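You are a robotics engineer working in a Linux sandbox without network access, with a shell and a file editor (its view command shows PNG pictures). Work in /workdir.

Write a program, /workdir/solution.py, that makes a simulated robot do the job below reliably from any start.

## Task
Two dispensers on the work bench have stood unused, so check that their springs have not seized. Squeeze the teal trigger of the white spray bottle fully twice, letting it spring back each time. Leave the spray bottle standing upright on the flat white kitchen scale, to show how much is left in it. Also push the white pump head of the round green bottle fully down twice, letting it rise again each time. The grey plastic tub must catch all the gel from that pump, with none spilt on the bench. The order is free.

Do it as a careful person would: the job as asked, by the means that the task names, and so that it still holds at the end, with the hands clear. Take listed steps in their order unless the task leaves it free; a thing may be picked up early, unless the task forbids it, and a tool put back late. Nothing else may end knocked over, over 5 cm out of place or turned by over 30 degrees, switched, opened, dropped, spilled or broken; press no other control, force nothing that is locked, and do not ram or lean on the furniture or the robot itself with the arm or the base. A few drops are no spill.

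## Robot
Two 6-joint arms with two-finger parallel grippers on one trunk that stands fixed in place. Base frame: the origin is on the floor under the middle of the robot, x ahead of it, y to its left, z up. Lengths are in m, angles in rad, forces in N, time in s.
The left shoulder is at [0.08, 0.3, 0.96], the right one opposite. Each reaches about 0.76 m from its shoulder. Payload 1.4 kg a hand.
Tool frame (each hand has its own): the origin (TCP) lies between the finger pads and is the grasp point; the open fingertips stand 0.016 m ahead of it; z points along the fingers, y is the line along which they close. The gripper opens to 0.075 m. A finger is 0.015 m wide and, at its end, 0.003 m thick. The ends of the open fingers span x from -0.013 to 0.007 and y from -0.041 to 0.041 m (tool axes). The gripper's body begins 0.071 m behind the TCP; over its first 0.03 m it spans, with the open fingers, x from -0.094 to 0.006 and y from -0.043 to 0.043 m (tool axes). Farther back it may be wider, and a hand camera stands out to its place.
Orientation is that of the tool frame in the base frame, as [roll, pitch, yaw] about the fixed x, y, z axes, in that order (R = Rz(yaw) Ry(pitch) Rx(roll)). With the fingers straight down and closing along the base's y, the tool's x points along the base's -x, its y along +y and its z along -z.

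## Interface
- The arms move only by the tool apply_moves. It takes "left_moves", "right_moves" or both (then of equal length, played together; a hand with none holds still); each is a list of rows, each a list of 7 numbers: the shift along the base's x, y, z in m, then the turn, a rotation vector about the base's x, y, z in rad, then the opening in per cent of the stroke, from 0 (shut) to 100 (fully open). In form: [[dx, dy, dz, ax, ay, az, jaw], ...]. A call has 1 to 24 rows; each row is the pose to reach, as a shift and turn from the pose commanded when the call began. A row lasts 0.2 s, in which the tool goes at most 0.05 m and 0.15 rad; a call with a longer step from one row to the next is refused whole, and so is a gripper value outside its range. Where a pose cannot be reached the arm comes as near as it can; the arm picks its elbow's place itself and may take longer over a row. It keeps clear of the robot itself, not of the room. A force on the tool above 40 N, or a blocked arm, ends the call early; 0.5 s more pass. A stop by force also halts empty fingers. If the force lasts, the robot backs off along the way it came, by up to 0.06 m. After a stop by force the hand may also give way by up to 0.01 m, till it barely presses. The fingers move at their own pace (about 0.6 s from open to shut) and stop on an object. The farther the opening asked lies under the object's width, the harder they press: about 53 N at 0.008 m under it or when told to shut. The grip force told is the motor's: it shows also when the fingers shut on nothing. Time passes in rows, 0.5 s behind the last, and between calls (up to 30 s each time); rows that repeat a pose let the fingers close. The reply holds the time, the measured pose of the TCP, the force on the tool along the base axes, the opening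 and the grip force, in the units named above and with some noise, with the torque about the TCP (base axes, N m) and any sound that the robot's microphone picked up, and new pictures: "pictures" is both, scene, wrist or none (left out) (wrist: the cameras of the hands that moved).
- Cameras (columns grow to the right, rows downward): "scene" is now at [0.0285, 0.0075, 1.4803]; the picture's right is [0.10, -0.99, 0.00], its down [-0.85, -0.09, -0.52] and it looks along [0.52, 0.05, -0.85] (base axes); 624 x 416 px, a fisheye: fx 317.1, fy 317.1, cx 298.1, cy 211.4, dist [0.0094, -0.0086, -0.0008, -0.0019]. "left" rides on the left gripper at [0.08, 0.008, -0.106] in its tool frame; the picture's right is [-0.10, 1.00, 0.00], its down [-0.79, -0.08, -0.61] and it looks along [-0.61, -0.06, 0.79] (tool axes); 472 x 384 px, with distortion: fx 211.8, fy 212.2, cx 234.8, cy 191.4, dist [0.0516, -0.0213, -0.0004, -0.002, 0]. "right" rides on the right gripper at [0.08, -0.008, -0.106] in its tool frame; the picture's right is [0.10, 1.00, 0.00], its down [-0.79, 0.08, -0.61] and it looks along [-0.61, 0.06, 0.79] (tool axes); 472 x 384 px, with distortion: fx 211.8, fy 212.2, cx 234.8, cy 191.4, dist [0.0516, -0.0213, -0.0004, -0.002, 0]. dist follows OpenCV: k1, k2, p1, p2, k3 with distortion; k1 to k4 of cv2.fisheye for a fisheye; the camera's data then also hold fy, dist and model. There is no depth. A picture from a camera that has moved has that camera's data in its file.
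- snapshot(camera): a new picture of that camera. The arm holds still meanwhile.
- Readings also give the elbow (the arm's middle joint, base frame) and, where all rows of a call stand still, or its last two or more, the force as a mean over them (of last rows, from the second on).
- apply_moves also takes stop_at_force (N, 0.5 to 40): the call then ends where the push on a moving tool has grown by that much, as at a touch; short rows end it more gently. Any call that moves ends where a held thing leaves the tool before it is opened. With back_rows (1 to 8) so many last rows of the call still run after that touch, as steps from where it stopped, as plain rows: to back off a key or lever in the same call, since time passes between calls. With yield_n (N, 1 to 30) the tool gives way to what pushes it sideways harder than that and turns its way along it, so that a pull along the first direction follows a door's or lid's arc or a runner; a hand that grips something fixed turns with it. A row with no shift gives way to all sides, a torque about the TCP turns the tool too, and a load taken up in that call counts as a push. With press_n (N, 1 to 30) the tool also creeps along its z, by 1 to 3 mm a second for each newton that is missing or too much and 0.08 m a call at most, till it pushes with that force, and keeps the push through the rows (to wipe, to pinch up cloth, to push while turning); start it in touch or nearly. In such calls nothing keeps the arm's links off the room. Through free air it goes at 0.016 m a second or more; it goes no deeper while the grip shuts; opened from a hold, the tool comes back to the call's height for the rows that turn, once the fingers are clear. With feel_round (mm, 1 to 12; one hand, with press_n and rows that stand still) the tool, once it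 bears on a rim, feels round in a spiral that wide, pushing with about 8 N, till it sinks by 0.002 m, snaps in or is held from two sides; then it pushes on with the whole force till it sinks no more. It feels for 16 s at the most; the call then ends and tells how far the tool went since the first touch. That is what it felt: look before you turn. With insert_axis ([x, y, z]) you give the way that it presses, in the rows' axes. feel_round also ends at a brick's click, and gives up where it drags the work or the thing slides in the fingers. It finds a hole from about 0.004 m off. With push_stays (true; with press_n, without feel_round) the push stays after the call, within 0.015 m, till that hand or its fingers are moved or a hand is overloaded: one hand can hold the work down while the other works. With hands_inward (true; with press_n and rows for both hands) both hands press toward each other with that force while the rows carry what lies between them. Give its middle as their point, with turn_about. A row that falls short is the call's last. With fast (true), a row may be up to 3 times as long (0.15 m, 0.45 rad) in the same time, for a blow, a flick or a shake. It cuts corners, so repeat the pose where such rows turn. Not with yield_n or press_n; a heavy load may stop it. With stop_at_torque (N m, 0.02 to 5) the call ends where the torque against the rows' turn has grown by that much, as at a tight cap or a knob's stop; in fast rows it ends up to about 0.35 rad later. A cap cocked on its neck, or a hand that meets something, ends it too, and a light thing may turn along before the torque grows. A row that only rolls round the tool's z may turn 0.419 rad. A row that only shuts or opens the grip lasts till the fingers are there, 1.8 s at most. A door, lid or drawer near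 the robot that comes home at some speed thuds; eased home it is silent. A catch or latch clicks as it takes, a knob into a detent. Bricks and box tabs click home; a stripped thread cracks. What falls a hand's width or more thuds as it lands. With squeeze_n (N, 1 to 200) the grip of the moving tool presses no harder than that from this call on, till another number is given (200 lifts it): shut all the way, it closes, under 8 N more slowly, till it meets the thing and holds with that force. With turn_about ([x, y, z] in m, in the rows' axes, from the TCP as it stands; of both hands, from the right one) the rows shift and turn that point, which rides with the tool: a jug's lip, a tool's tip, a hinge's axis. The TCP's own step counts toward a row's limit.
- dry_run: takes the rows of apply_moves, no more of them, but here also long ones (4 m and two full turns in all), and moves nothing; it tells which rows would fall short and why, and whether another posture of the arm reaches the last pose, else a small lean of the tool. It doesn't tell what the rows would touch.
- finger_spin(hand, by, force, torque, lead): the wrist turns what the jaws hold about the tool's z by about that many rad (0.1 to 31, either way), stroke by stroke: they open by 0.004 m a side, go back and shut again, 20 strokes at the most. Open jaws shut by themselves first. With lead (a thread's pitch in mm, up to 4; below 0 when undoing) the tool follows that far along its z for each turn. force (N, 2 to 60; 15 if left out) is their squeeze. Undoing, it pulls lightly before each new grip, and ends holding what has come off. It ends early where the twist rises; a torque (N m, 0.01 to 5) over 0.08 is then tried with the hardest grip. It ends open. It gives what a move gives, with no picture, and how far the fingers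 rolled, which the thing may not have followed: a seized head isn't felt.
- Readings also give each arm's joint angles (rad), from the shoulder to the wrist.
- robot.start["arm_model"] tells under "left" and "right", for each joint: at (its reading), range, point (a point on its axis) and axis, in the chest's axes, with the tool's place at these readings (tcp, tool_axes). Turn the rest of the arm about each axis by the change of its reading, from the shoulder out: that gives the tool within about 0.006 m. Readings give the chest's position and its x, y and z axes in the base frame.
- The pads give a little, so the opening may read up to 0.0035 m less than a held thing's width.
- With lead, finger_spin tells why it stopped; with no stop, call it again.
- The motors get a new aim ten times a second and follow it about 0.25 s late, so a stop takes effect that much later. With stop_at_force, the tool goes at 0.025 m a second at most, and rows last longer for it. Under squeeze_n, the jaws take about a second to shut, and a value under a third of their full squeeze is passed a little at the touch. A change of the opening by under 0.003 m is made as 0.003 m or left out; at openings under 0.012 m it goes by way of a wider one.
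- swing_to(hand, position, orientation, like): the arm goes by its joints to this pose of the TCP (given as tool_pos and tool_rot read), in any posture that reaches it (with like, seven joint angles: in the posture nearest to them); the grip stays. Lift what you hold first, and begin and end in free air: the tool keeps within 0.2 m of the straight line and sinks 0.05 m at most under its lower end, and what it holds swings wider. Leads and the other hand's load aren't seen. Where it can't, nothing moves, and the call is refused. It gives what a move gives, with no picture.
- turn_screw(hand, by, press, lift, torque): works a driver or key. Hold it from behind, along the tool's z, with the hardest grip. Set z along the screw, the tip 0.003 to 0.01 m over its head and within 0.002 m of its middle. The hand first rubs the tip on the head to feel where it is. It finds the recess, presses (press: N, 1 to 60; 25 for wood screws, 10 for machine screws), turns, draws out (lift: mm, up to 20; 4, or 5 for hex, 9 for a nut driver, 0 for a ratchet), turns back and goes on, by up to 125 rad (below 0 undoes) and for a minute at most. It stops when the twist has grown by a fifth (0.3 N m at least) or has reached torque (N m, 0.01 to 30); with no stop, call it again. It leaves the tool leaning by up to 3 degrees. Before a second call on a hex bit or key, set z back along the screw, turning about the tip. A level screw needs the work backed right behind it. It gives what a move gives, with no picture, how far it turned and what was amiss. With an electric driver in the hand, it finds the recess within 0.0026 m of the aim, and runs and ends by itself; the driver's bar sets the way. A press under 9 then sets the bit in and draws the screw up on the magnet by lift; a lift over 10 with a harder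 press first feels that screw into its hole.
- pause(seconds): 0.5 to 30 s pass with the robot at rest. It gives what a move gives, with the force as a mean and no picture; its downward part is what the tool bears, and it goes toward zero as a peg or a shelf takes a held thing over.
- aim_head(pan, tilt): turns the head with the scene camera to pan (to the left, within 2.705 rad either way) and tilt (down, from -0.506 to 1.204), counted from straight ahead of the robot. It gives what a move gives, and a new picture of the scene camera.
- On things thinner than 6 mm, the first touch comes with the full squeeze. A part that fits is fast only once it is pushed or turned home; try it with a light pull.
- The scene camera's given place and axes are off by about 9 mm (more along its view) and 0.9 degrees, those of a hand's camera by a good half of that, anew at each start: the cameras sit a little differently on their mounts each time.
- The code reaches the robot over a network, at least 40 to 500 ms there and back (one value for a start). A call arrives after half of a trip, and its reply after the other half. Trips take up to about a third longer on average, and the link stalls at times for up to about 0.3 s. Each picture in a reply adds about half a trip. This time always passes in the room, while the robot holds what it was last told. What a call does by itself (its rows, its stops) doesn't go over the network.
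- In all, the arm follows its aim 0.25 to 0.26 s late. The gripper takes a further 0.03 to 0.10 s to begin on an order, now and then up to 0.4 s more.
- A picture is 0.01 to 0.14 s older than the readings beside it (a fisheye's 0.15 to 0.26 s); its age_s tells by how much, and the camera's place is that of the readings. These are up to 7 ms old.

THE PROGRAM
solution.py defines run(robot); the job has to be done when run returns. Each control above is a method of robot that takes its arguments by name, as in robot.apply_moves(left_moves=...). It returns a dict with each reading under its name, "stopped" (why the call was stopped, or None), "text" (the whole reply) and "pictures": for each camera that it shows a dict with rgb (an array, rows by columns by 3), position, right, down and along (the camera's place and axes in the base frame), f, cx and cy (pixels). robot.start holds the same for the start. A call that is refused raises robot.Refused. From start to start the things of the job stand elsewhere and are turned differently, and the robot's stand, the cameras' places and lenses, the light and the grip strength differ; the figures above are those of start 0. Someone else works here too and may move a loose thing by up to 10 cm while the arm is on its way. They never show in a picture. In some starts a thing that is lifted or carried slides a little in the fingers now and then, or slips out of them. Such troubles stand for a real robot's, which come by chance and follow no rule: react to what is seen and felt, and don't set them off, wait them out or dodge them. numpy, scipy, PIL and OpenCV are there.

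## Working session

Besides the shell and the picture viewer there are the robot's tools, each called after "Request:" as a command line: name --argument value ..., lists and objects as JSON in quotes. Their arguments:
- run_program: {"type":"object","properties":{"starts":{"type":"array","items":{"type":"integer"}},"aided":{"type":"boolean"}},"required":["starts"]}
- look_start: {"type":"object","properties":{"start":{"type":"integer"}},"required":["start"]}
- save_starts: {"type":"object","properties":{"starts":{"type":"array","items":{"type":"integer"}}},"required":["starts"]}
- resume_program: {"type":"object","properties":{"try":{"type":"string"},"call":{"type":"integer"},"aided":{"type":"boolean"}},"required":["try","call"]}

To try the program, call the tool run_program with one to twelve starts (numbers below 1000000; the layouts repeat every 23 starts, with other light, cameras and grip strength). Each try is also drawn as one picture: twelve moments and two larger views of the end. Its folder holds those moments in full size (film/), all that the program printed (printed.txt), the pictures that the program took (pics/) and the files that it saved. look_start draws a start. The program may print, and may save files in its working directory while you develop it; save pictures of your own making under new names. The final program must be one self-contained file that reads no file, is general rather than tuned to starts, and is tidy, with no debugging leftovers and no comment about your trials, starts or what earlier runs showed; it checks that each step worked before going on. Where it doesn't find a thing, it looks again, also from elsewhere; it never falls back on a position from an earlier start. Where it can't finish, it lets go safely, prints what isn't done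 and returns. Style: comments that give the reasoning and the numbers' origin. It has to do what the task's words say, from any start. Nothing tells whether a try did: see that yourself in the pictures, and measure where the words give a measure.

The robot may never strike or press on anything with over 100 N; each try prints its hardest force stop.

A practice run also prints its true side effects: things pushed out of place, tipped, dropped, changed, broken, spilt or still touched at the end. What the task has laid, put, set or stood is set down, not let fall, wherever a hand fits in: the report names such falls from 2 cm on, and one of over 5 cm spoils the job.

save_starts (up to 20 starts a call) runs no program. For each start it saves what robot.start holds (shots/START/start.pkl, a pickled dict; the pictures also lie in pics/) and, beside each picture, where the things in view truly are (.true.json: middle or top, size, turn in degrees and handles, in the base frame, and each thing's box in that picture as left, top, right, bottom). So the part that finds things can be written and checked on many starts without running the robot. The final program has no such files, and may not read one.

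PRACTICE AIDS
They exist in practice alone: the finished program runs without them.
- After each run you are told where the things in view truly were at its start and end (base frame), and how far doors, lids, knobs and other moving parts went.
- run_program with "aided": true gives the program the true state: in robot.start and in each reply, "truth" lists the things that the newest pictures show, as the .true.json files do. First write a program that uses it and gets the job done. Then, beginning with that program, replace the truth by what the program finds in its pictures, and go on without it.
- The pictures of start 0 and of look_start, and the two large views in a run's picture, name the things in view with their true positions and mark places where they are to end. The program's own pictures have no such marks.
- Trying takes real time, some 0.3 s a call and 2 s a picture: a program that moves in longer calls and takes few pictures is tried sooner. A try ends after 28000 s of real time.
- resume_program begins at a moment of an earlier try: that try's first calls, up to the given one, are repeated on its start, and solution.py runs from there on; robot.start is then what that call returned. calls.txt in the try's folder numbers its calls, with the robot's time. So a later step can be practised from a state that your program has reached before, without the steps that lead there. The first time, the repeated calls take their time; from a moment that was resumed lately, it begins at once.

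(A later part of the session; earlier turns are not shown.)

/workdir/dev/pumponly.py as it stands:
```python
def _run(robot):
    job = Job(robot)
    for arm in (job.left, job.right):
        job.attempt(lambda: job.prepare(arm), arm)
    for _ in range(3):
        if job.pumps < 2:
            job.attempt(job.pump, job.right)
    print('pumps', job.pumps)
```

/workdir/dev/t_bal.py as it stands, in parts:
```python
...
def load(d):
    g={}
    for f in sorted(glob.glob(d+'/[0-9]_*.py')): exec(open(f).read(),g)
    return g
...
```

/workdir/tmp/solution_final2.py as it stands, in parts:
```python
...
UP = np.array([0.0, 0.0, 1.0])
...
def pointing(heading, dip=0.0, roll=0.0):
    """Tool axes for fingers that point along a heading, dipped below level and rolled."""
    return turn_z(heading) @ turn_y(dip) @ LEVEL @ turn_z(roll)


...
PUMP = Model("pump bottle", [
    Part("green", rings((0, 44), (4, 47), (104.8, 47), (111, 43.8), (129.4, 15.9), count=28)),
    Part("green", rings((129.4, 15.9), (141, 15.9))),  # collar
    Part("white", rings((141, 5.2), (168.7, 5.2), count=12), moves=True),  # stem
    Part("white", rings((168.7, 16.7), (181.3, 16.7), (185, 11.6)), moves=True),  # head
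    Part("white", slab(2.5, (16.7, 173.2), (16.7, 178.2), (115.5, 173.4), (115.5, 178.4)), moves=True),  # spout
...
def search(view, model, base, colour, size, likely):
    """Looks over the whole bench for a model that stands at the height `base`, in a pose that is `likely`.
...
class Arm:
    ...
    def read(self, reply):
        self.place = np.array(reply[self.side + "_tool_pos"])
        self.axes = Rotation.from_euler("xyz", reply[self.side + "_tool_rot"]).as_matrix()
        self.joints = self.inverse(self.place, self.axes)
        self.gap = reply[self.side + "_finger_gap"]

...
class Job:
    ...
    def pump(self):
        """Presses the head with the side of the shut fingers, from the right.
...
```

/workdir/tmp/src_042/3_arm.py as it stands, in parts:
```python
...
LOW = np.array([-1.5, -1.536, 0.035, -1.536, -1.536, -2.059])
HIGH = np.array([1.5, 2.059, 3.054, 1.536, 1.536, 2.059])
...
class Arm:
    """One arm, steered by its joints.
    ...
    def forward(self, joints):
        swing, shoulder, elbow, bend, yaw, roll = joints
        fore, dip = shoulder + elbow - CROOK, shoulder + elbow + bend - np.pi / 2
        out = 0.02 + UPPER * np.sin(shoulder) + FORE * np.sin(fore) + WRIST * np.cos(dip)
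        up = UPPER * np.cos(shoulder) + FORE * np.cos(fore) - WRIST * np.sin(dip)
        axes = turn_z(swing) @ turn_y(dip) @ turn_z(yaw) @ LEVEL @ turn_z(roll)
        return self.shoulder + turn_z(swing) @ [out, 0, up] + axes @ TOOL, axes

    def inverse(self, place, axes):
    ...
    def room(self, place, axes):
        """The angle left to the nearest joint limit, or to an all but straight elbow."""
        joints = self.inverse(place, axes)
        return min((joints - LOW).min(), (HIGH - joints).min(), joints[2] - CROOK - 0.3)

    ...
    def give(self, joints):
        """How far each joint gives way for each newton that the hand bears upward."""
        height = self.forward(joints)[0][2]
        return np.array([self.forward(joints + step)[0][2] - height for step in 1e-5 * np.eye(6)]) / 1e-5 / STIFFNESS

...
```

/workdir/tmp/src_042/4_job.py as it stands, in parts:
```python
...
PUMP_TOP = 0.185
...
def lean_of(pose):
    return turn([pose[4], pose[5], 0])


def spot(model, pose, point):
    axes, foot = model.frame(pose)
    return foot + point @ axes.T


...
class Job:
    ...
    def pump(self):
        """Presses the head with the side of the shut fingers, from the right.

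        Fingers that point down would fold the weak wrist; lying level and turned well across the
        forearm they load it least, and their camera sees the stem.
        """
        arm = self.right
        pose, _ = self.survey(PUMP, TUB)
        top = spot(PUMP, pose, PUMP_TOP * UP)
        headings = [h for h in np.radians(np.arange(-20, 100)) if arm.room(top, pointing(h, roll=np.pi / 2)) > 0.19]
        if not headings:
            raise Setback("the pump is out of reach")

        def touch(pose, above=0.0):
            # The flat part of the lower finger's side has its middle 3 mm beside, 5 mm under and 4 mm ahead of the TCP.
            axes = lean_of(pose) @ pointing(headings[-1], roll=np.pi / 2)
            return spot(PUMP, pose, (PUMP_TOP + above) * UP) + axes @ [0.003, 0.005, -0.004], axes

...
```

```bash
cd /workdir && cp tmp/solution_final2.py solution.py; grep -E "sight pump|SETBACK|forget|over tub" runs/047_start471/trace.txt | cut -c1-220; python - <<'E'
import pickle,numpy as np
np.set_printoptions(suppress=True,precision=3,linewidth=200)
L=pickle.load(open('/workdir/runs/047_start471/log.pkl','rb'))
for e in L:
    if e['kind']=='move' and e['hand']=='right' and 22<e['n']<37:
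        r=e['res'];print(e['n'],np.array(r['right_ft_force']),r['right_finger_gap'],r['right_grasp_force'],np.array(r['right_joint angles']),r.get('heard'))
E
cd dev; python t_post.py | tail -26
```

```text
  0   0.0   forget left
  0   0.0   forget right
 12  27.9   sight pump  [0.88 0.88] true [ 0.62  -0.15   1.004] yaw 0 tilt 0 | off [ 0 -2 -3 -1 19 87] trav 0.00/-0.00 tcp [ -1.8 -49.6 264. ] gap 0.0  lag 0.005
 15  31.9   sight pump  [0.89 0.9 ] true [ 0.62  -0.15   1.004] yaw 0 tilt 0 | off [  4  -6  -4 -13  17  85] trav 0.02/-0.00 tcp [ -7.1  -0.4 215.8] gap 0.0  lag 0.005
 18  35.4   sight pump  [0.88 0.88] true [ 0.62  -0.15   1.004] yaw 0 tilt 0 | off [  5  -7  -4 -16  16  85] trav 0.00/-0.00 tcp [ -5.2  -1.5 215.3] gap 0.0  lag 0.003
 19  35.4    over tub 0.039
 21  39.7   sight pump  [0.82 0.83] true [ 0.62  -0.15   1.004] yaw 0 tilt 0 | off [  6  -7  -6 -11  18  86] trav 0.42/0.44 tcp [ -2.4  -1.3 185. ] gap 0.0  lag 0.072
 23  42.6   sight pump  [0.88 0.91] true [ 0.62  -0.15   1.004] yaw 0 tilt 0 | off [  5  -7  -8 -10  18  90] trav 0.74/0.76 tcp [ -2.   -1.3 180.6] gap 0.0  lag 0.114
 25  45.2   sight pump  [0.82 0.87] true [ 0.62  -0.15   1.004] yaw 0 tilt 0 | off [  5  -8 -10  -9  21  93] trav 0.82/0.85 tcp [ -1.4  -1.  179.5] gap 0.0  lag 0.129
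 27  47.8   sight pump  [0.81 0.85] true [ 0.62  -0.15   1.004] yaw 0 tilt 0 | off [  4  -8 -11  -8  21  93] trav 0.87/0.91 tcp [ -1.7  -1.  183.9] gap 7.8  lag 0.133
 29  50.5   sight pump  [0.83 0.82] true [ 0.62  -0.15   1.004] yaw 0 tilt 0 | off [  4  -7 -11  -9  22  93] trav 0.90/0.94 tcp [ -2.1  -1.2 187.5] gap 15.9  lag 0.136
 31  53.3   sight pump  [0.77 0.78] true [ 0.62  -0.15   1.004] yaw 0 tilt 0 | off [  4  -8 -12 -11  23  93] trav 0.92/0.98 tcp [ -2.3  -1.  191.5] gap 24.7  lag 0.139
 35  59.4   sight pump  [0.91 0.92] true [ 0.62  -0.15   1.004] yaw 0 tilt 0 | off [  5  -7  -3 -16  15  86] trav 0.00/-0.00 tcp [ -3.7  -3.5 211.9] gap 0.0  lag 0.011
 38  62.7   sight pump  [0.92 0.93] true [ 0.62  -0.15   1.004] yaw 0 tilt 0 | off [ 5 -6 -3  1 13 87] trav 0.01/-0.00 tcp [ -4.4  -3.9 211.4] gap 0.0  lag 0.012
 40  65.0   sight pump  [0.91 0.91] true [ 0.62  -0.15   1.004] yaw 0 tilt 0 | off [  4  -5  -3 -13  15  86] trav -0.00/-0.00 tcp [ -3.6  -3.8 216.1] gap 0.0  lag 0.012
 41  65.0    over tub 0.038
 43  69.4   sight pump  [0.83 0.85] true [ 0.62  -0.15   1.004] yaw 0 tilt 0 | off [  5  -5  -6 -10  14  86] trav 0.38/0.39 tcp [ -3.4  -3.7 185. ] gap 0.0  lag 0.062
 45  72.3   sight pump  [0.83 0.86] true [ 0.62  -0.15   1.004] yaw 0 tilt 0 | off [ 5 -6 -8 -8 17 91] trav 0.72/0.75 tcp [ -2.9  -3.2 180.3] gap 0.0  lag 0.114
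 47  74.9   sight pump  [0.86 0.9 ] true [ 0.62  -0.15   1.004] yaw 0 tilt 0 | off [  4  -6 -10  -9  20  95] trav 0.83/0.86 tcp [ -2.5  -3.  179. ] gap 0.0  lag 0.129
 49  77.7   sight pump  [0.83 0.87] true [ 0.62  -0.15   1.004] yaw 0 tilt 0 | off [  4  -6 -11  -8  19  94] trav 0.91/0.94 tcp [ -2.5  -3.  182.9] gap 7.8  lag 0.132
 51  80.4   sight pump  [0.84 0.88] true [ 0.62  -0.15   1.004] yaw 0 tilt 0 | off [  4  -6 -11 -10  20  94] trav 0.91/0.95 tcp [ -2.8  -3.  186.8] gap 15.6  lag 0.136
 53  83.2   sight pump  [0.86 0.84] true [ 0.62  -0.15   1.004] yaw 0 tilt 0 | off [  3  -6 -13  -8  20  94] trav 0.89/0.94 tcp [ -2.7  -3.  191.5] gap 24.7  lag 0.139
 57  90.1   sight pump  [0.94 0.94] true [ 0.62  -0.15   1.004] yaw 0 tilt 0 | off [  4  -4  -3 -11  15  86] trav -0.01/-0.00 tcp [ -4.5  -4.2 216. ] gap 0.0  lag 0.007
24 [-3.  -0.5 22.9] 0.0 44.8 [-0.056  1.     0.     1.093 -0.503  0.26   1.62 ] None
26 [-1.5 -0.3 23.9] 0.0078 0.0 [-0.056  0.998  0.     1.079 -0.489  0.253  1.614] None
28 [-0.6  0.3 24.8] 0.0159 0.1 [-0.056  0.997  0.     1.087 -0.532  0.257  1.642] None
30 [-1.5  0.4 25.2] 0.0247 0.1 [-0.056  0.993  0.     1.079 -0.52   0.255  1.639] None
32 [-1.3  0.5 -2. ] 0.0268 0.0 [-0.056  0.99   0.     0.965 -0.316  0.237  1.618] None
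33 [12.7 -0.6 -0.5] 0.0 45.0 [-0.058  0.983  0.     0.983 -0.356  0.239  1.625] None
34 [ 3.7 -1.  -1.9] 0.0 45.3 [-0.058  0.974  0.     0.981 -0.353  0.237  1.625] None
36 [ 1.2 -0.5 -2.3] 0.0 45.6 [-0.058  0.97   0.     0.969 -0.291  0.237  1.593] None
flat open  F 20.5 lag [-0.05   0.001 -0.131] dq [ 0.    -0.13  -0.101 -0.348  0.    -0.078] room 0.34 0.34 q [ 0.11  0.44  1.83 -0.7   1.2   0.  ]
h0 70.0
now        F 23.5 lag [-0.009 -0.002 -0.14 ] dq [ 0.    -0.157 -0.097 -0.197  0.089  0.096] room 0.29 0.37 q [-0.04  0.89  1.15 -0.24  1.25  1.36]
dip0       F 24.8 lag [-0.017 -0.    -0.139] dq [ 0.    -0.165 -0.101 -0.213  0.     0.102] room 0.28 0.28 q [-0.04  0.91  1.22 -0.56  1.26  1.57]
dip-       F 25.2 lag [-0.023  0.    -0.138] dq [ 0.    -0.168 -0.101 -0.214 -0.07   0.103] room 0.28 0.21 q [-0.04  0.95  1.24 -0.78  1.26  1.72]
dip+       F 22.0 lag [-0.004 -0.006 -0.14 ] dq [ 0.    -0.147 -0.091 -0.173  0.162  0.089] room 0.31 0.48 q [-0.03  0.89  1.03  0.11  1.22  1.14]
h+         F 27.1 lag [-0.012 -0.    -0.14 ] dq [ 0.    -0.181 -0.104 -0.163  0.     0.111] room 0.13 0.13 q [-0.04  1.03  0.99 -0.45  1.41  1.57]
h+         F 28.3 lag [-0.008 -0.    -0.14 ] dq [ 0.    -0.189 -0.104 -0.124  0.     0.116] room 0.03 0.03 q [-0.03  1.14  0.78 -0.35  1.51  1.57]
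h-         F 21.2 lag [-0.022 -0.    -0.138] dq [ 0.    -0.142 -0.093 -0.258  0.     0.087] room 0.49 0.49 q [-0.03  0.78  1.47 -0.67  1.05  1.57]
h--        F 16.2 lag [-0.026 -0.    -0.138] dq [ 0.    -0.11  -0.079 -0.284  0.     0.067] room 0.49 0.55 q [ 0.02  0.62  1.74 -0.79  0.7   1.57]
tip        F 25.4 lag [-0.018 -0.    -0.139] dq [ 0.    -0.168 -0.103 -0.218  0.     0.104] room 0.26 0.26 q [-0.06  0.9   1.25 -0.58  1.28  1.57]
back       F 23.9 lag [-0.015 -0.    -0.139] dq [ 0.    -0.161 -0.098 -0.203  0.     0.098] room 0.31 0.31 q [-0.    0.94  1.16 -0.53  1.22  1.57]
out        F 23.7 lag [-0.018 -0.    -0.139] dq [ 0.    -0.16  -0.101 -0.243  0.     0.057] room 0.32 0.32 q [ 0.01  0.87  1.29 -0.59  1.21  1.57]
open       F 23.1 lag [-0.001 -0.002 -0.14 ] dq [ 0.    -0.155 -0.097 -0.195  0.085  0.095] room 0.29 0.37 q [-0.03  0.86  1.06 -0.13  1.25  1.36]
open0      F 24.5 lag [-0.009 -0.    -0.14 ] dq [ 0.    -0.163 -0.102 -0.21   0.     0.1  ] room 0.28 0.28 q [-0.04  0.87  1.16 -0.45  1.26  1.57]
open roll  F 23.7 lag [-0.023 -0.    -0.138] dq [ 0.    -0.159 -0.107 -0.278  0.     0.027] room 0.29 0.29 q [-0.02  0.73  1.34 -0.5   1.24  0.97]
open roll+ F 24.4 lag [-0.005  0.001 -0.14 ] dq [ 0.    -0.163 -0.097 -0.178  0.     0.13 ] room 0.09 0.22 q [-0.04  0.94  1.09 -0.47  1.27  1.97]
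roll-      F 24.6 lag [-0.02  -0.    -0.139] dq [ 0.    -0.164 -0.102 -0.22   0.     0.093] room 0.28 0.28 q [-0.04  0.88  1.23 -0.54  1.26  1.27]
roll+      F 24.7 lag [-0.015  0.    -0.139] dq [ 0.    -0.165 -0.099 -0.213  0.     0.1  ] room 0.19 0.28 q [-0.04  0.93  1.24 -0.6   1.26  1.87]
other      F 16.2 lag [-0.026  0.    -0.138] dq [ 0.    -0.11  -0.079 -0.279  0.    -0.067] room 0.33 0.33 q [ 0.02  0.63  1.73 -0.79  1.21 -1.57]
flat       F 20.7 lag [-0.035 -0.    -0.136] dq [ 0.    -0.139 -0.096 -0.266  0.     0.   ] room 0.30 0.30 q [-0.01  0.69  1.42 -0.54  1.23  0.  ]
flat open  F 22.0 lag [-0.022 -0.001 -0.138] dq [ 0.    -0.147 -0.093 -0.196  0.     0.084] room 0.28 0.28 q [-0.04  0.84  1.16 -0.43  1.26  0.  ]
flat open  F 19.4 lag [-0.045  0.001 -0.132] dq [ 0.    -0.131 -0.097 -0.326  0.    -0.074] room 0.33 0.33 q [ 0.01  0.56  1.64 -0.63  1.21  0.  ]
[[-0.932  0.025  0.361]
 [ 0.362  0.065  0.93 ]
 [-0.     0.998 -0.07 ]]
```

```bash
cd /workdir && grep -ln "press_n\|push_stays\|insert_axis" dev/*.py runs/*/solution.py | head -20; grep -l "blocked" runs/*/printed.txt runs/*/trace.txt 2>/dev/null | head -20; grep -h "blocked" runs/*/printed.txt runs/*/trace.txt 2>/dev/null | cut -c1-260 | head -12; cat dev/t_lag3.py | head -30
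```

```text
dev/e4.py
dev/e6.py
runs/005_start11/solution.py
runs/007_start11/solution.py
runs/039_start19/solution.py
runs/004_start11/printed.txt
runs/005_start11/printed.txt
runs/006_start11/printed.txt
runs/007_start11/printed.txt
runs/008_start11/printed.txt
runs/009_start1/printed.txt
runs/010_start1/printed.txt
runs/011_start0/printed.txt
runs/011_start1/printed.txt
runs/012_start1/printed.txt
runs/012_start2/printed.txt
runs/016_start1/printed.txt
runs/017_start1/printed.txt
runs/018_start1/printed.txt
runs/026_start57/printed.txt
runs/027_start57/printed.txt
runs/029_start15/printed.txt
runs/030_start15/printed.txt
runs/039_start19/printed.txt
runs/040_start1/printed.txt
STOP stopped in row 5 (right hand): the arm was blocked (hand on something outside); the commanded pose is now the measured one
STOP stopped in row 9 (right hand): the arm was blocked (hand on something outside); the commanded pose is now the measured one
STOP stopped in row 15 (right hand): the arm was blocked (hand on something outside); the commanded pose is now the measured one
STOP stopped in row 17 (right hand): the arm was blocked (hand on something outside); the commanded pose is now the measured one
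STOP stopped in row 19 (right hand): the arm was blocked (hand on something outside); the commanded pose is now the measured one
STOP stopped in row 22 (right hand): the arm was blocked (hand on something outside); the commanded pose is now the measured one
STOP stopped in row 14 (right hand): the arm was blocked (hand on something outside); the commanded pose is now the measured one
STOP stopped in row 14 (right hand): the arm was blocked (hand on something outside); the commanded pose is now the measured one
STOP stopped in row 13 (right hand): the arm was blocked (hand on something outside); the commanded pose is now the measured one
stopped in row 12 (right hand): the arm was blocked (hand on something outside); the commanded pose is now the measured one ['clock: 21.8', 'stops so far: 1', 'stopped in row 12 (right hand): the arm was blocked (hand on something outside); the commanded pose 
STOP stopped in row 1 (right hand): the arm was blocked (hand on something outside); the commanded pose is now the measured one
STOP stopped in row 3 (right hand): the arm was blocked (hand on something outside); the commanded pose is now the measured one
import pickle,sys,glob
from lib import *
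exec(open('/workdir/src/3_arm.py').read())
np.set_printoptions(precision=3,suppress=True,linewidth=200)
def mk():
    a=Arm.__new__(Arm);a.side='right';a.outward=-1;a.shoulder=np.array([.06,-.3,.96]);return a
for d in sorted(sum((glob.glob(f'/workdir/runs/{p}*') for p in sys.argv[1:]),[])):
    try: L=pickle.load(open(d+'/log.pkl','rb'))
    except Exception: continue
    a=mk();cmd=None;out=[];free=[]
    calls={int(l.split()[0].strip(':.')):l for l in open(d+'/calls.txt') if l.split() and l.split()[0].strip(':.').isdigit()}
    for e in L:
        if e['kind']!='move' or 'res' not in e: continue
        r=e['res'];p=np.array(r['right_tool_pos']);R=Rotation.from_euler('xyz',r['right_tool_rot']).as_matrix()
        pl=np.array(r['left_tool_pos'])
        if cmd is None: cmd=p,R;prev=p,R;pl0=pl;pr0=p;moved=True;continue
        dl,dr=np.linalg.norm(pl-pl0),np.linalg.norm(p-pr0);pl0,pr0=pl,p
        if max(dl,dr)>.004: moved=dl>dr
        if moved: continue
        row=np.array(e['rows'][-1]);cmd=cmd[0]+row[:3],turn(row[3:6])@cmd[1]
        at=prev if r['stopped'] else (p,R)
        lag=a.inverse(*cmd)-a.inverse(*at)
        o=(e['n'],lag,row[6],'cart %.3f rot %.3f'%(np.linalg.norm(cmd[0]-at[0]),np.linalg.norm(rotation_vector(cmd[1]@at[1].T))),'x %.2f'%p[0],'F',r['right_ft_force'][2],(r['stopped'] or '')[:60])
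        prev=p,R
        if r['stopped']: out.append(o);break
        if lag[1]>.1: out.append(o)
        else: free.append(lag)
    if out:
        ok=[o for o in out if not o[-1]]
        print(d[-11:],'free',np.median(free or [np.zeros(6)],0)[1:4],*max(ok,key=lambda o:o[3]) if ok else '')
```

```bash
cd /workdir && python - <<'E'
import glob,re,numpy as np
# how stiff are the pumps? force (from the lag) and true depth at the first stage of the first stroke
R={}
for f in sorted(glob.glob('runs/0[234]*/trace.txt')):
    n=int(f.split('start')[1].split('/')[0]);rows=[]
    for l in open(f):
        m=re.search(r'sight pump.*trav (\S+)/(\S+) .*lag (\S+)',l)
        if m and float(m[3])>.04: rows.append((float(m[3]),float(m[2])))
        elif m and rows: break
    t=re.search(r'sight pump.*true \[ *(\S+) +(\S+)',open(f).read())
    if rows and t: R[n]=(f[5:8],t[1],t[2],rows)
for n,(r,x,y,rows) in sorted(R.items(),key=lambda k:k[1][3][0][1])[:24]: print(n,r,x,y,rows)
print(len(R))
E
```

```text
1 040 0.62 -0.15 [(0.05, 0.34), (0.106, 0.82), (0.12, 0.93), (0.124, 0.99), (0.128, 1.0)]
19 040 0.57 -0.1 [(0.058, 0.36), (0.11, 0.85), (0.127, 0.97), (0.13, 1.0), (0.133, 1.0)]
47 025 0.62 -0.15 [(0.073, 0.41), (0.128, 0.88), (0.151, 1.0)]
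54 026 0.57 -0.15 [(0.075, 0.42), (0.134, 0.83), (0.154, 0.97), (0.154, 1.0)]
40 031 0.523 -0.098 [(0.056, 0.42), (0.111, 0.85), (0.126, 0.99), (0.131, 1.0), (0.134, 1.0)]
59 032 0.52 -0.15 [(0.057, 0.42), (0.108, 0.88), (0.122, 1.0), (0.126, 1.0), (0.13, 1.0)]
98 036 0.57 -0.15 [(0.064, 0.42), (0.112, 0.79), (0.13, 0.92), (0.133, 0.98), (0.136, 0.98)]
106 041 0.52 -0.15 [(0.054, 0.42), (0.105, 1.0), (0.114, 1.0)]
24 022 0.62 -0.15 [(0.071, 0.43), (0.125, 0.95), (0.153, 1.0), (0.159, 1.0), (0.162, 1.0)]
69 026 0.57 -0.15 [(0.074, 0.43), (0.137, 0.82), (0.155, 0.92), (0.157, 0.95), (0.155, 0.96), (0.164, 0.99), (0.169, 1.0)]
76 028 0.57 -0.1 [(0.07, 0.43), (0.114, 0.79), (0.13, 0.88), (0.133, 0.94), (0.135, 0.95), (0.137, 0.97), (0.14, 0.99)]
15 030 0.57 -0.1 [(0.069, 0.43), (0.114, 0.8), (0.13, 0.89), (0.133, 0.95), (0.136, 0.95), (0.138, 0.98)]
23 021 0.57 -0.15 [(0.073, 0.44), (0.132, 0.85), (0.149, 1.0), (0.163, 1.0)]
77 028 0.57 -0.15 [(0.061, 0.44), (0.112, 0.9), (0.128, 1.0), (0.132, 1.0)]
17 031 0.52 -0.1 [(0.062, 0.44), (0.111, 0.84), (0.126, 0.96), (0.13, 1.0), (0.135, 1.0)]
471 047 0.62 -0.15 [(0.072, 0.44), (0.114, 0.76), (0.129, 0.85), (0.133, 0.91), (0.136, 0.94), (0.139, 0.98)]
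46 025 0.57 -0.15 [(0.07, 0.45), (0.142, 0.85), (0.149, 0.93), (0.151, 0.97), (0.155, 0.97), (0.158, 1.0), (0.165, 1.0)]
55 026 0.62 -0.2 [(0.078, 0.45), (0.135, 0.87), (0.151, 1.0), (0.152, 1.0)]
85 040 0.52 -0.1 [(0.051, 0.45), (0.103, 1.0), (0.107, 1.0)]
102 036 0.52 -0.2 [(0.057, 0.45), (0.108, 0.95), (0.128, 1.0), (0.133, 1.0)]
60 032 0.52 -0.15 [(0.053, 0.46), (0.109, 1.0), (0.127, 1.0), (0.131, 1.0)]
31 024 0.57 -0.15 [(0.08, 0.47), (0.136, 0.86), (0.151, 0.99), (0.155, 1.0), (0.156, 1.0)]
62 032 0.52 -0.1 [(0.052, 0.47), (0.108, 1.0), (0.119, 1.0)]
22 040 0.57 -0.2 [(0.045, 0.47), (0.107, 1.0), (0.11, 1.0)]
69
```

```bash
cd /workdir && cut -c1-260 runs/039_start19/printed.txt | head -30; grep -n "press_n" -B12 -A14 runs/039_start19/solution.py | tail -50; cut -c1-200 runs/040_start1/printed.txt; grep -E "sight pump|SETBACK" runs/040_start1/trace.txt | sed 's/true.*trav/trav/' | cut -c1-200; cd dev; python t_lag3.py 026 027 028 029 030 036 038 040 041 047 | cut -c1-230
```

```text
still 41.0 F [-2.5, -2.0, 22.6] p [0.5699, -0.0922, 1.0319] [1.654, 0.033, 2.889] depth 0.838 
press 26 44.0 F [-3.3, -0.8, 24.5] p [0.5706, -0.0923, 1.0274] [1.649, 0.042, 2.894] depth 0.892 
press 30 46.6 F [-2.7, -0.5, 4.7] p [0.5679, -0.093, 1.048] [1.606, 0.117, 2.918] depth 0.162 stopped in row 8 (right hand): the arm was blocked (hand on something outside); the comman
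clock: 46.6
left_tool_pos: [0.359, 0.3295, 1.1282]
left_tool_rot: [3.135, 1.072, 3.136]
left_ft_force: [0.8, 0.4, 0.1]
left_mean force: [0.74, -0.49, 0.84]
left_torque: [-0.01, 0.03, 0.0]
left_finger_gap: 0.075
left_grasp_force: 0.0
left_joint angles: [-0.164, -0.56, 0.0, 1.97, 0.667, 1.428, -0.082]
left_elbow: [-0.059, 0.2801, 1.1841]
right_tool_pos: [0.5679, -0.093, 1.048]
right_tool_rot: [1.606, 0.117, 2.918]
right_ft_force: [-2.7, -0.5, 4.7]
right_mean force: [-5.79, -2.12, 26.45]
right_torque: [-0.05, -0.09, 0.01]
right_finger_gap: 0.0
right_grasp_force: 42.8
right_joint angles: [0.068, 0.764, 0.0, 1.382, -0.454, 0.298, 1.339]
right_elbow: [0.2621, -0.2858, 1.1509]
right joints allow a turn about the tool's z of: [0.698, -3.316]
chest position: [-0.0002, -0.0, 0.96]
chest axes: [[1.0, 0.0, 0.0001], [0.0, 1.0, 0.0], [-0.0001, 0.0, 1.0]]
head pan, tilt: [-0.002, 0.801]
stops so far: 1
stopped in row 8 (right hand): the arm was blocked (hand on something outside); the commanded pose is now the measured one
1-import numpy as np
2-def depth(robot):
3-    r=robot.snapshot(camera='right');T=r['truth'];T=T['things'] if isinstance(T,dict) else T
4-    return round(next(t['now'] for t in T if t['name']=='stain gel pump')/.013,3)
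5-def show(robot,tag,r):
6-    print(tag,r['clock'],'F',r['right_ft_force'],'p',r['right_tool_pos'],r['right_tool_rot'],'depth',depth(robot),(r['stopped'] or '')[:90],flush=True)
7-def run(robot):
8-    still=[0,0,0,0,0,0,0]
9-    show(robot,'still',robot.apply_moves(right_moves=[still]*3))
10-    for n in(26,30,30):
11:        r=robot.apply_moves(right_moves=[still]*10,press_n=n,insert_axis=[0,0,-1],push_stays=True);show(robot,'press %d'%n,r)
12-        if r['stopped']: print(r['text']);break
setback: the right arm was stopped: stopped in row 1 (right hand): the arm was blocked (hand on something outside); the commanded pose is now the measured one
setback: the right arm was stopped: stopped in row 2 (right hand): the arm was blocked (hand on something outside); the commanded pose is now the measured one
pumps 2
 14  26.9   sight pump  [0.92 0.93] trav 0.00/-0.00 tcp [ 11.6 -27.8 235.3] gap 0.0  lag 0.006
 17  29.4   sight pump  [0.86 0.9 ] trav 0.01/-0.00 tcp [  1.6  -4.9 207.6] gap 0.0  lag 0.008
 20  31.9   sight pump  [0.88 0.88] trav 0.01/-0.00 tcp [ -3.4  -4.3 212. ] gap 0.0  lag 0.010
 22  33.5   sight pump  [0.93 0.93] trav 0.01/-0.00 tcp [ -4.8  -3.8 213.6] gap 0.0  lag 0.009
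 25  36.7   sight pump  [0.84 0.84] trav 0.34/0.34 tcp [ -5.7  -3.8 185.7] gap 0.0  lag 0.050
 27  39.2   sight pump  [0.88 0.87] trav 0.81/0.82 tcp [ -5.3  -3.4 179.4] gap 0.0  lag 0.106
 29  41.2   sight pump  [0.84 0.88] trav 0.91/0.93 tcp [ -4.9  -3.2 177.9] gap 0.0  lag 0.120
 31  43.3   sight pump  [0.85 0.87] trav 0.98/0.99 tcp [ -5.1  -3.2 182. ] gap 7.4  lag 0.124
 33  45.7   sight pump  [0.9  0.91] trav 0.97/1.00 tcp [ -5.4  -3.1 186.1] gap 15.9  lag 0.128
 34  47.4 SETBACK in pump the right arm was stopped: stopped in row 1 (right hand): the arm was blocked (hand on something outside); the commanded pose is now the measured one []
 43  63.6   sight pump  [0.91 0.92] trav 0.00/-0.00 tcp [ 12.8 -30.9 234.1] gap 0.0  lag 0.009
 46  66.0   sight pump  [0.89 0.87] trav 0.01/-0.00 tcp [  0.1  -2.1 208.3] gap 0.0  lag 0.008
 49  68.5   sight pump  [0.91 0.92] trav 0.01/-0.00 tcp [ -4.5  -1.6 213.7] gap 0.0  lag 0.009
 52  71.6   sight pump  [0.87 0.88] trav 0.33/0.32 tcp [ -6.4  -1.6 186.2] gap 0.0  lag 0.051
 54  74.2   sight pump  [0.87 0.9 ] trav 0.80/0.82 tcp [ -5.7  -1.3 179.7] gap 0.0  lag 0.105
 56  76.1   sight pump  [0.81 0.88] trav 0.91/0.92 tcp [ -5.7  -1.3 178.2] gap 0.0  lag 0.120
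 58  78.3   sight pump  [0.85 0.88] trav 0.96/0.98 tcp [ -5.9  -1.2 182.5] gap 7.6  lag 0.124
 60  80.5   sight pump  [0.92 0.94] trav 0.98/1.00 tcp [ -6.   -1.1 186.4] gap 15.9  lag 0.127
 62  82.4   sight pump  [0.92 0.94] trav 0.98/1.00 tcp [ -6.4  -0.9 190.3] gap 24.4  lag 0.130
 63  84.3 SETBACK in pump the right arm was stopped: stopped in row 2 (right hand): the arm was blocked (hand on something outside); the commanded pose is now the measured one []
026_start51 free [-0.003  0.001  0.002] 39 [ 0.004  0.151  0.099  0.193 -0.102 -0.099] 0.0 cart 0.128 rot 0.366 x 0.57 F 24.1 
026_start54 free [-0.008  0.001 -0.005] 46 [-0.002  0.154  0.102  0.2   -0.102 -0.096] 24.0 cart 0.132 rot 0.383 x 0.56 F 25.7 
      STOP 48 [ 0.001 -0.076 -0.08   0.139 -0.014  0.016] 0.0 cart 0.051 rot 0.015 x 0.56 F 4.9 stopped in row 2 (right hand): the force on the tool passed 
026_start55 free [-0.006 -0.002  0.002] 41 [ 0.005  0.154  0.088  0.223 -0.066 -0.107] 12.0 cart 0.132 rot 0.372 x 0.61 F 23.4 
026_start56 free [ 0.097 -0.195  0.254] 19 [-0.007  0.265 -0.082  0.505  0.043 -0.302] 0.0 cart 0.133 rot 0.422 x 0.53 F 29.2 
026_start57 free [ 0.007  0.004 -0.009] 42 [-0.002  0.155  0.099  0.17  -0.096 -0.098] 12.0 cart 0.140 rot 0.349 x 0.63 F 22.6 
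      STOP 44 [-0.002  0.155  0.099  0.17  -0.096 -0.098] 24.0 cart 0.140 rot 0.349 x 0.63 F 2.5 stopped in row 3 (right hand): the arm was blocked (hand on 
026_start58 free [-0.009 -0.006  0.006] 35 [ 0.001  0.155  0.099  0.191 -0.068 -0.103] 0.0 cart 0.127 rot 0.357 x 0.56 F 25.2 
026_start69 free [-0.009 -0.001 -0.006] 56 [-0.001  0.164  0.106  0.246 -0.083 -0.123] 48.0 cart 0.141 rot 0.413 x 0.56 F 26.7 
026_start70 free [-0.015 -0.004  0.007] 26 [ 0.002  0.151  0.099  0.201 -0.04  -0.1  ] 0.0 cart 0.130 rot 0.360 x 0.59 F 24.5 
028_start57 free [-0.009  0.002 -0.002] 45 [ 0.001  0.154  0.088  0.184 -0.092 -0.106] 24.0 cart 0.138 rot 0.342 x 0.63 F 22.6 
028_start71 free [-0.002 -0.001 -0.003] 19 [ 0.001  0.136  0.089  0.181 -0.092 -0.104] 0.0 cart 0.110 rot 0.325 x 0.52 F 25.3 
028_start72 free [-0.006 -0.002  0.001] 36 [-0.001  0.153  0.094  0.191 -0.079 -0.106] 0.0 cart 0.129 rot 0.353 x 0.57 F 24.6 
028_start73 free [-0.009 -0.003  0.002] 28 [-0.001  0.156  0.112  0.153 -0.096 -0.101] 36.0 cart 0.142 rot 0.343 x 0.63 F 24.8 
028_start74 free [-0.007  0.002 -0.005] 37 [ 0.002  0.149  0.097  0.192 -0.115 -0.107] 0.0 cart 0.128 rot 0.358 x 0.57 F 25.7 
028_start75 free [-0.005  0.004 -0.008] 39 [ 0.001  0.159  0.093  0.174 -0.077 -0.101] 0.0 cart 0.132 rot 0.344 x 0.58 F 24.5 
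028_start76 free [-0.003  0.002 -0.003] 33 [-0.004  0.164  0.096  0.224 -0.083 -0.119] 48.0 cart 0.141 rot 0.385 x 0.57 F 25.6 
028_start77 free [-0.004  0.002 -0.003] 30 [-0.001  0.152  0.102  0.199 -0.105 -0.109] 12.0 cart 0.133 rot 0.370 x 0.57 F 24.6 
030_start15 free [-0.005  0.001 -0.001] 35 [ 0.001  0.16   0.095  0.206 -0.088 -0.105] 36.0 cart 0.139 rot 0.377 x 0.58 F 24.8 
      STOP 37 [ 0.001  0.16   0.095  0.206 -0.088 -0.105] 48.0 cart 0.139 rot 0.377 x 0.57 F 3.5 stopped in row 3 (right hand): the arm was blocked (hand on 
030_start17 free [-0.008  0.003 -0.004] 43 [-0.     0.167  0.121  0.214 -0.107 -0.12 ] 36.0 cart 0.141 rot 0.408 x 0.51 F 29.7 
36_start100 free [-0.009  0.     0.001] 38 [ 0.002  0.152  0.099  0.184 -0.1   -0.107] 0.0 cart 0.130 rot 0.352 x 0.57 F 26.1 
36_start101 free [-0.005  0.003 -0.001] 38 [-0.001  0.158  0.089  0.208 -0.061 -0.102] 12.0 cart 0.134 rot 0.368 x 0.61 F 23.6 
36_start102 free [0. 0. 0.] 26 [-0.007  0.278 -0.108  0.545  0.035 -0.349] 12.0 cart 0.133 rot 0.399 x 0.53 F 30.9 
36_start103 free [-0.004 -0.002  0.005] 29 [-0.003  0.153  0.076  0.194 -0.078 -0.096] 0.0 cart 0.131 rot 0.343 x 0.63 F 22.0 
036_start96 free [-0.005  0.001  0.002] 37 [-0.001  0.16   0.096  0.183 -0.083 -0.106] 36.0 cart 0.141 rot 0.354 x 0.63 F 24.1 
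036_start97 free [-0.006  0.003 -0.002] 38 [ 0.006  0.153  0.097  0.213 -0.102 -0.11 ] 0.0 cart 0.129 rot 0.375 x 0.57 F 26.6 
036_start98 free [-0.007  0.002 -0.001] 50 [ 0.     0.162  0.101  0.228 -0.097 -0.126] 48.0 cart 0.143 rot 0.391 x 0.58 F 26.4 
036_start99 free [-0.003 -0.002  0.006] 36 [-0.002  0.15   0.086  0.209 -0.084 -0.092] 0.0 cart 0.131 rot 0.373 x 0.57 F 22.4 
038_start19 free [-0.002  0.002 -0.003] 54 [-0.     0.162  0.107  0.193 -0.093 -0.102] 48.0 cart 0.142 rot 0.381 x 0.57 F 25.4 
038_start22 free [-0.005 -0.001  0.001] 100 [ 0.003  0.152  0.103  0.225 -0.07  -0.11 ] 0.0 cart 0.127 rot 0.386 x 0.56 F 27.0 
/040_start1 free [-0.008  0.007 -0.011] 32 [ 0.004  0.18   0.093  0.17   0.057 -0.097] 24.0 cart 0.129 rot 0.353 x 0.58 F 27.4 
      STOP 34 [ 0.004  0.18   0.093  0.17   0.057 -0.097] 36.0 cart 0.129 rot 0.353 x 0.58 F 7.0 stopped in row 1 (right hand): the arm was blocked (hand on 
040_start19 free [ 0.004 -0.008 -0.002] 39 [-0.     0.172  0.103  0.167 -0.012 -0.112] 24.0 cart 0.133 rot 0.334 x 0.57 F 27.4 
      STOP 41 [-0.     0.172  0.103  0.167 -0.012 -0.112] 36.0 cart 0.133 rot 0.334 x 0.57 F 6.0 stopped in row 1 (right hand): the arm was blocked (hand on 
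040_start22 free [-0.003 -0.002 -0.003] 40 [ 0.001  0.15   0.093  0.205  0.01  -0.125] 0.0 cart 0.111 rot 0.328 x 0.55 F 26.6 
040_start57 free [ 0.001 -0.006  0.002] 32 [ 0.     0.174  0.102  0.156 -0.023 -0.109] 36.0 cart 0.141 rot 0.328 x 0.63 F 24.7 
040_start85 free [-0.002 -0.003 -0.001] 45 [ 0.001  0.164  0.111  0.234  0.006 -0.146] 48.0 cart 0.120 rot 0.367 x 0.50 F 30.9 
040_start96 free [ 0.004 -0.007 -0.   ] 31 [ 0.002  0.172  0.097  0.177 -0.003 -0.138] 36.0 cart 0.139 rot 0.314 x 0.63 F 25.9 
      STOP 53 [ 0.004  0.172  0.102  0.164 -0.013 -0.114] 48.0 cart 0.138 rot 0.329 x 0.63 F 5.6 stopped in row 1 (right hand): the arm was blocked (hand on 
41_start104 free [-0.008  0.002  0.002] 27 [ 0.002  0.162  0.106  0.178  0.01  -0.117] 0.0 cart 0.121 rot 0.333 x 0.56 F 27.2 
41_start105 free [-0.007  0.001 -0.001] 20 [ 0.002  0.144  0.098  0.193  0.004 -0.125] 0.0 cart 0.103 rot 0.314 x 0.51 F 26.9 
41_start106 free [-0.008 -0.003  0.003] 20 [-0.002  0.158  0.098  0.201 -0.004 -0.123] 0.0 cart 0.114 rot 0.339 x 0.53 F 28.7 
041_start41 free [-0.003  0.     0.001] 22 [ 0.001  0.164  0.107  0.205 -0.011 -0.133] 0.0 cart 0.127 rot 0.348 x 0.57 F 28.2 
041_start42 free [-0.007  0.004 -0.009] 22 [-0.002  0.166  0.104  0.167 -0.014 -0.103] 0.0 cart 0.130 rot 0.339 x 0.57 F 26.6 
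041_start43 free [0.004 0.001 0.006] 44 [ 0.001  0.17   0.091  0.171 -0.032 -0.114] 0.0 cart 0.128 rot 0.323 x 0.58 F 25.8 
041_start44 free [-0.009 -0.005  0.012] 22 [-0.003  0.168  0.102  0.196 -0.017 -0.122] 0.0 cart 0.126 rot 0.349 x 0.57 F 27.1 
041_start45 free [-0.005  0.     0.001] 37 [ 0.006  0.153  0.091  0.198  0.02  -0.13 ] 0.0 cart 0.111 rot 0.317 x 0.55 F 26.9 
47_start471 free [-0.007  0.     0.004] 30 [-0.002  0.17   0.098  0.19   0.001 -0.117] 36.0 cart 0.140 rot 0.347 x 0.63 F 25.2 
```

```bash
cd /workdir/dev && cat > t_post2.py <<'E'
import pickle,glob
from lib import *
exec(open('/workdir/src/3_arm.py').read());exec(open('/workdir/src/4_job.py').read())
from scipy.optimize import brentq
np.set_printoptions(precision=2,suppress=True,linewidth=200)
a=Arm.__new__(Arm);a.side='right';a.outward=-1;a.shoulder=np.array([.06,-.3,.96])
P={}
for f in sorted(glob.glob('/workdir/runs/0[34]*/log.pkl')):
    L=pickle.load(open(f,'rb'));S=[e for e in L if e['kind']=='pic' and e['cam']=='right' and e.get('pose') is not None]
    if len(S)>2 and S[1]['pose'][0]>.55: P[f.split('start')[1].split('/')[0]]=S[1]['pose']
print(len(P),'lean x',np.percentile([p[4] for p in P.values()],[0,10,50,90,100]))
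def F(pose,least,mode):
    top=spot(PUMP,pose,PUMP_TOP*UP);lean=lean_of(pose)
    H=np.radians(np.arange(-20,100))
    if mode=='now': R=lean@pointing([h for h in H if a.room(top,pointing(h,roll=np.pi/2))>least][-1],roll=np.pi/2)
    else: R=lean@pointing([h for h in H if a.room(top,lean@pointing(h,roll=np.pi/2))>least][-1],roll=np.pi/2)
    p=top-.013*UP+R@[.003,.005,-.004];q=a.inverse(p,R);g=a.give(q)
    f=brentq(lambda f:np.linalg.norm(a.forward(q-f*g)[0]-p)-.138,1,60)
    return f,a.room(p,R),min((q-f*g-LOW).min(),(HIGH-q+f*g).min()),q[1:4].sum()-np.pi/2
for mode in('now','leaned'):
  for least in(.19,.15,.12,.09):
    A=np.array([F(p,least,mode) for p in P.values()])
    print(mode,least,'F',np.percentile(A[:,0],[0,10,25,50]),'471: %.1f'%F(P['471'],least,mode)[0],'least room',A[:,1].min().round(2),A[:,2].min().round(2),'wrist dip',np.percentile(A[:,3],[0,50,100]))
E
python t_post2.py
```

```text
25 lean x [-0.05 -0.04 -0.01  0.01  0.02]
now 0.19 F [25.11 25.7  27.64 28.14] 471: 25.5 least room 0.19 0.13 wrist dip [-0.12  0.05  0.13]
now 0.15 F [25.56 26.33 28.09 28.71] 471: 26.1 least room 0.14 0.1 wrist dip [-0.11  0.06  0.19]
now 0.12 F [25.98 26.72 28.43 29.19] 471: 26.6 least room 0.11 0.07 wrist dip [-0.11  0.07  0.21]
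now 0.09 F [26.36 27.22 28.44 29.53] 471: 27.1 least room 0.08 0.04 wrist dip [-0.1   0.08  0.28]
leaned 0.19 F [25.11 25.7  27.64 28.14] 471: 25.5 least room 0.19 0.13 wrist dip [-0.12  0.05  0.15]
leaned 0.15 F [25.56 26.33 28.09 28.71] 471: 26.1 least room 0.14 0.1 wrist dip [-0.11  0.06  0.19]
leaned 0.12 F [25.98 26.72 28.43 29.19] 471: 26.6 least room 0.11 0.07 wrist dip [-0.11  0.07  0.24]
leaned 0.09 F [26.36 27.22 28.44 29.53] 471: 27.1 least room 0.08 0.04 wrist dip [-0.1   0.08  0.32]
```

```bash
cd /workdir && cp -r src tmp/src_046 && sed -i 's/roll=np.pi \/ 2)) > 0.19\]/roll=np.pi \/ 2)) > 0.11]/' src/4_job.py && diff -r src tmp/src_046; cat src/[0-9]_*.py dev/dbg.py dev/pumponly.py > solution.py; python -m py_compile solution.py
```

```text
diff -r src/4_job.py tmp/src_046/4_job.py
202c202
<         headings = [h for h in np.radians(np.arange(-20, 100)) if arm.room(top, pointing(h, roll=np.pi / 2)) > 0.11]
---
>         headings = [h for h in np.radians(np.arange(-20, 100)) if arm.room(top, pointing(h, roll=np.pi / 2)) > 0.19]
```

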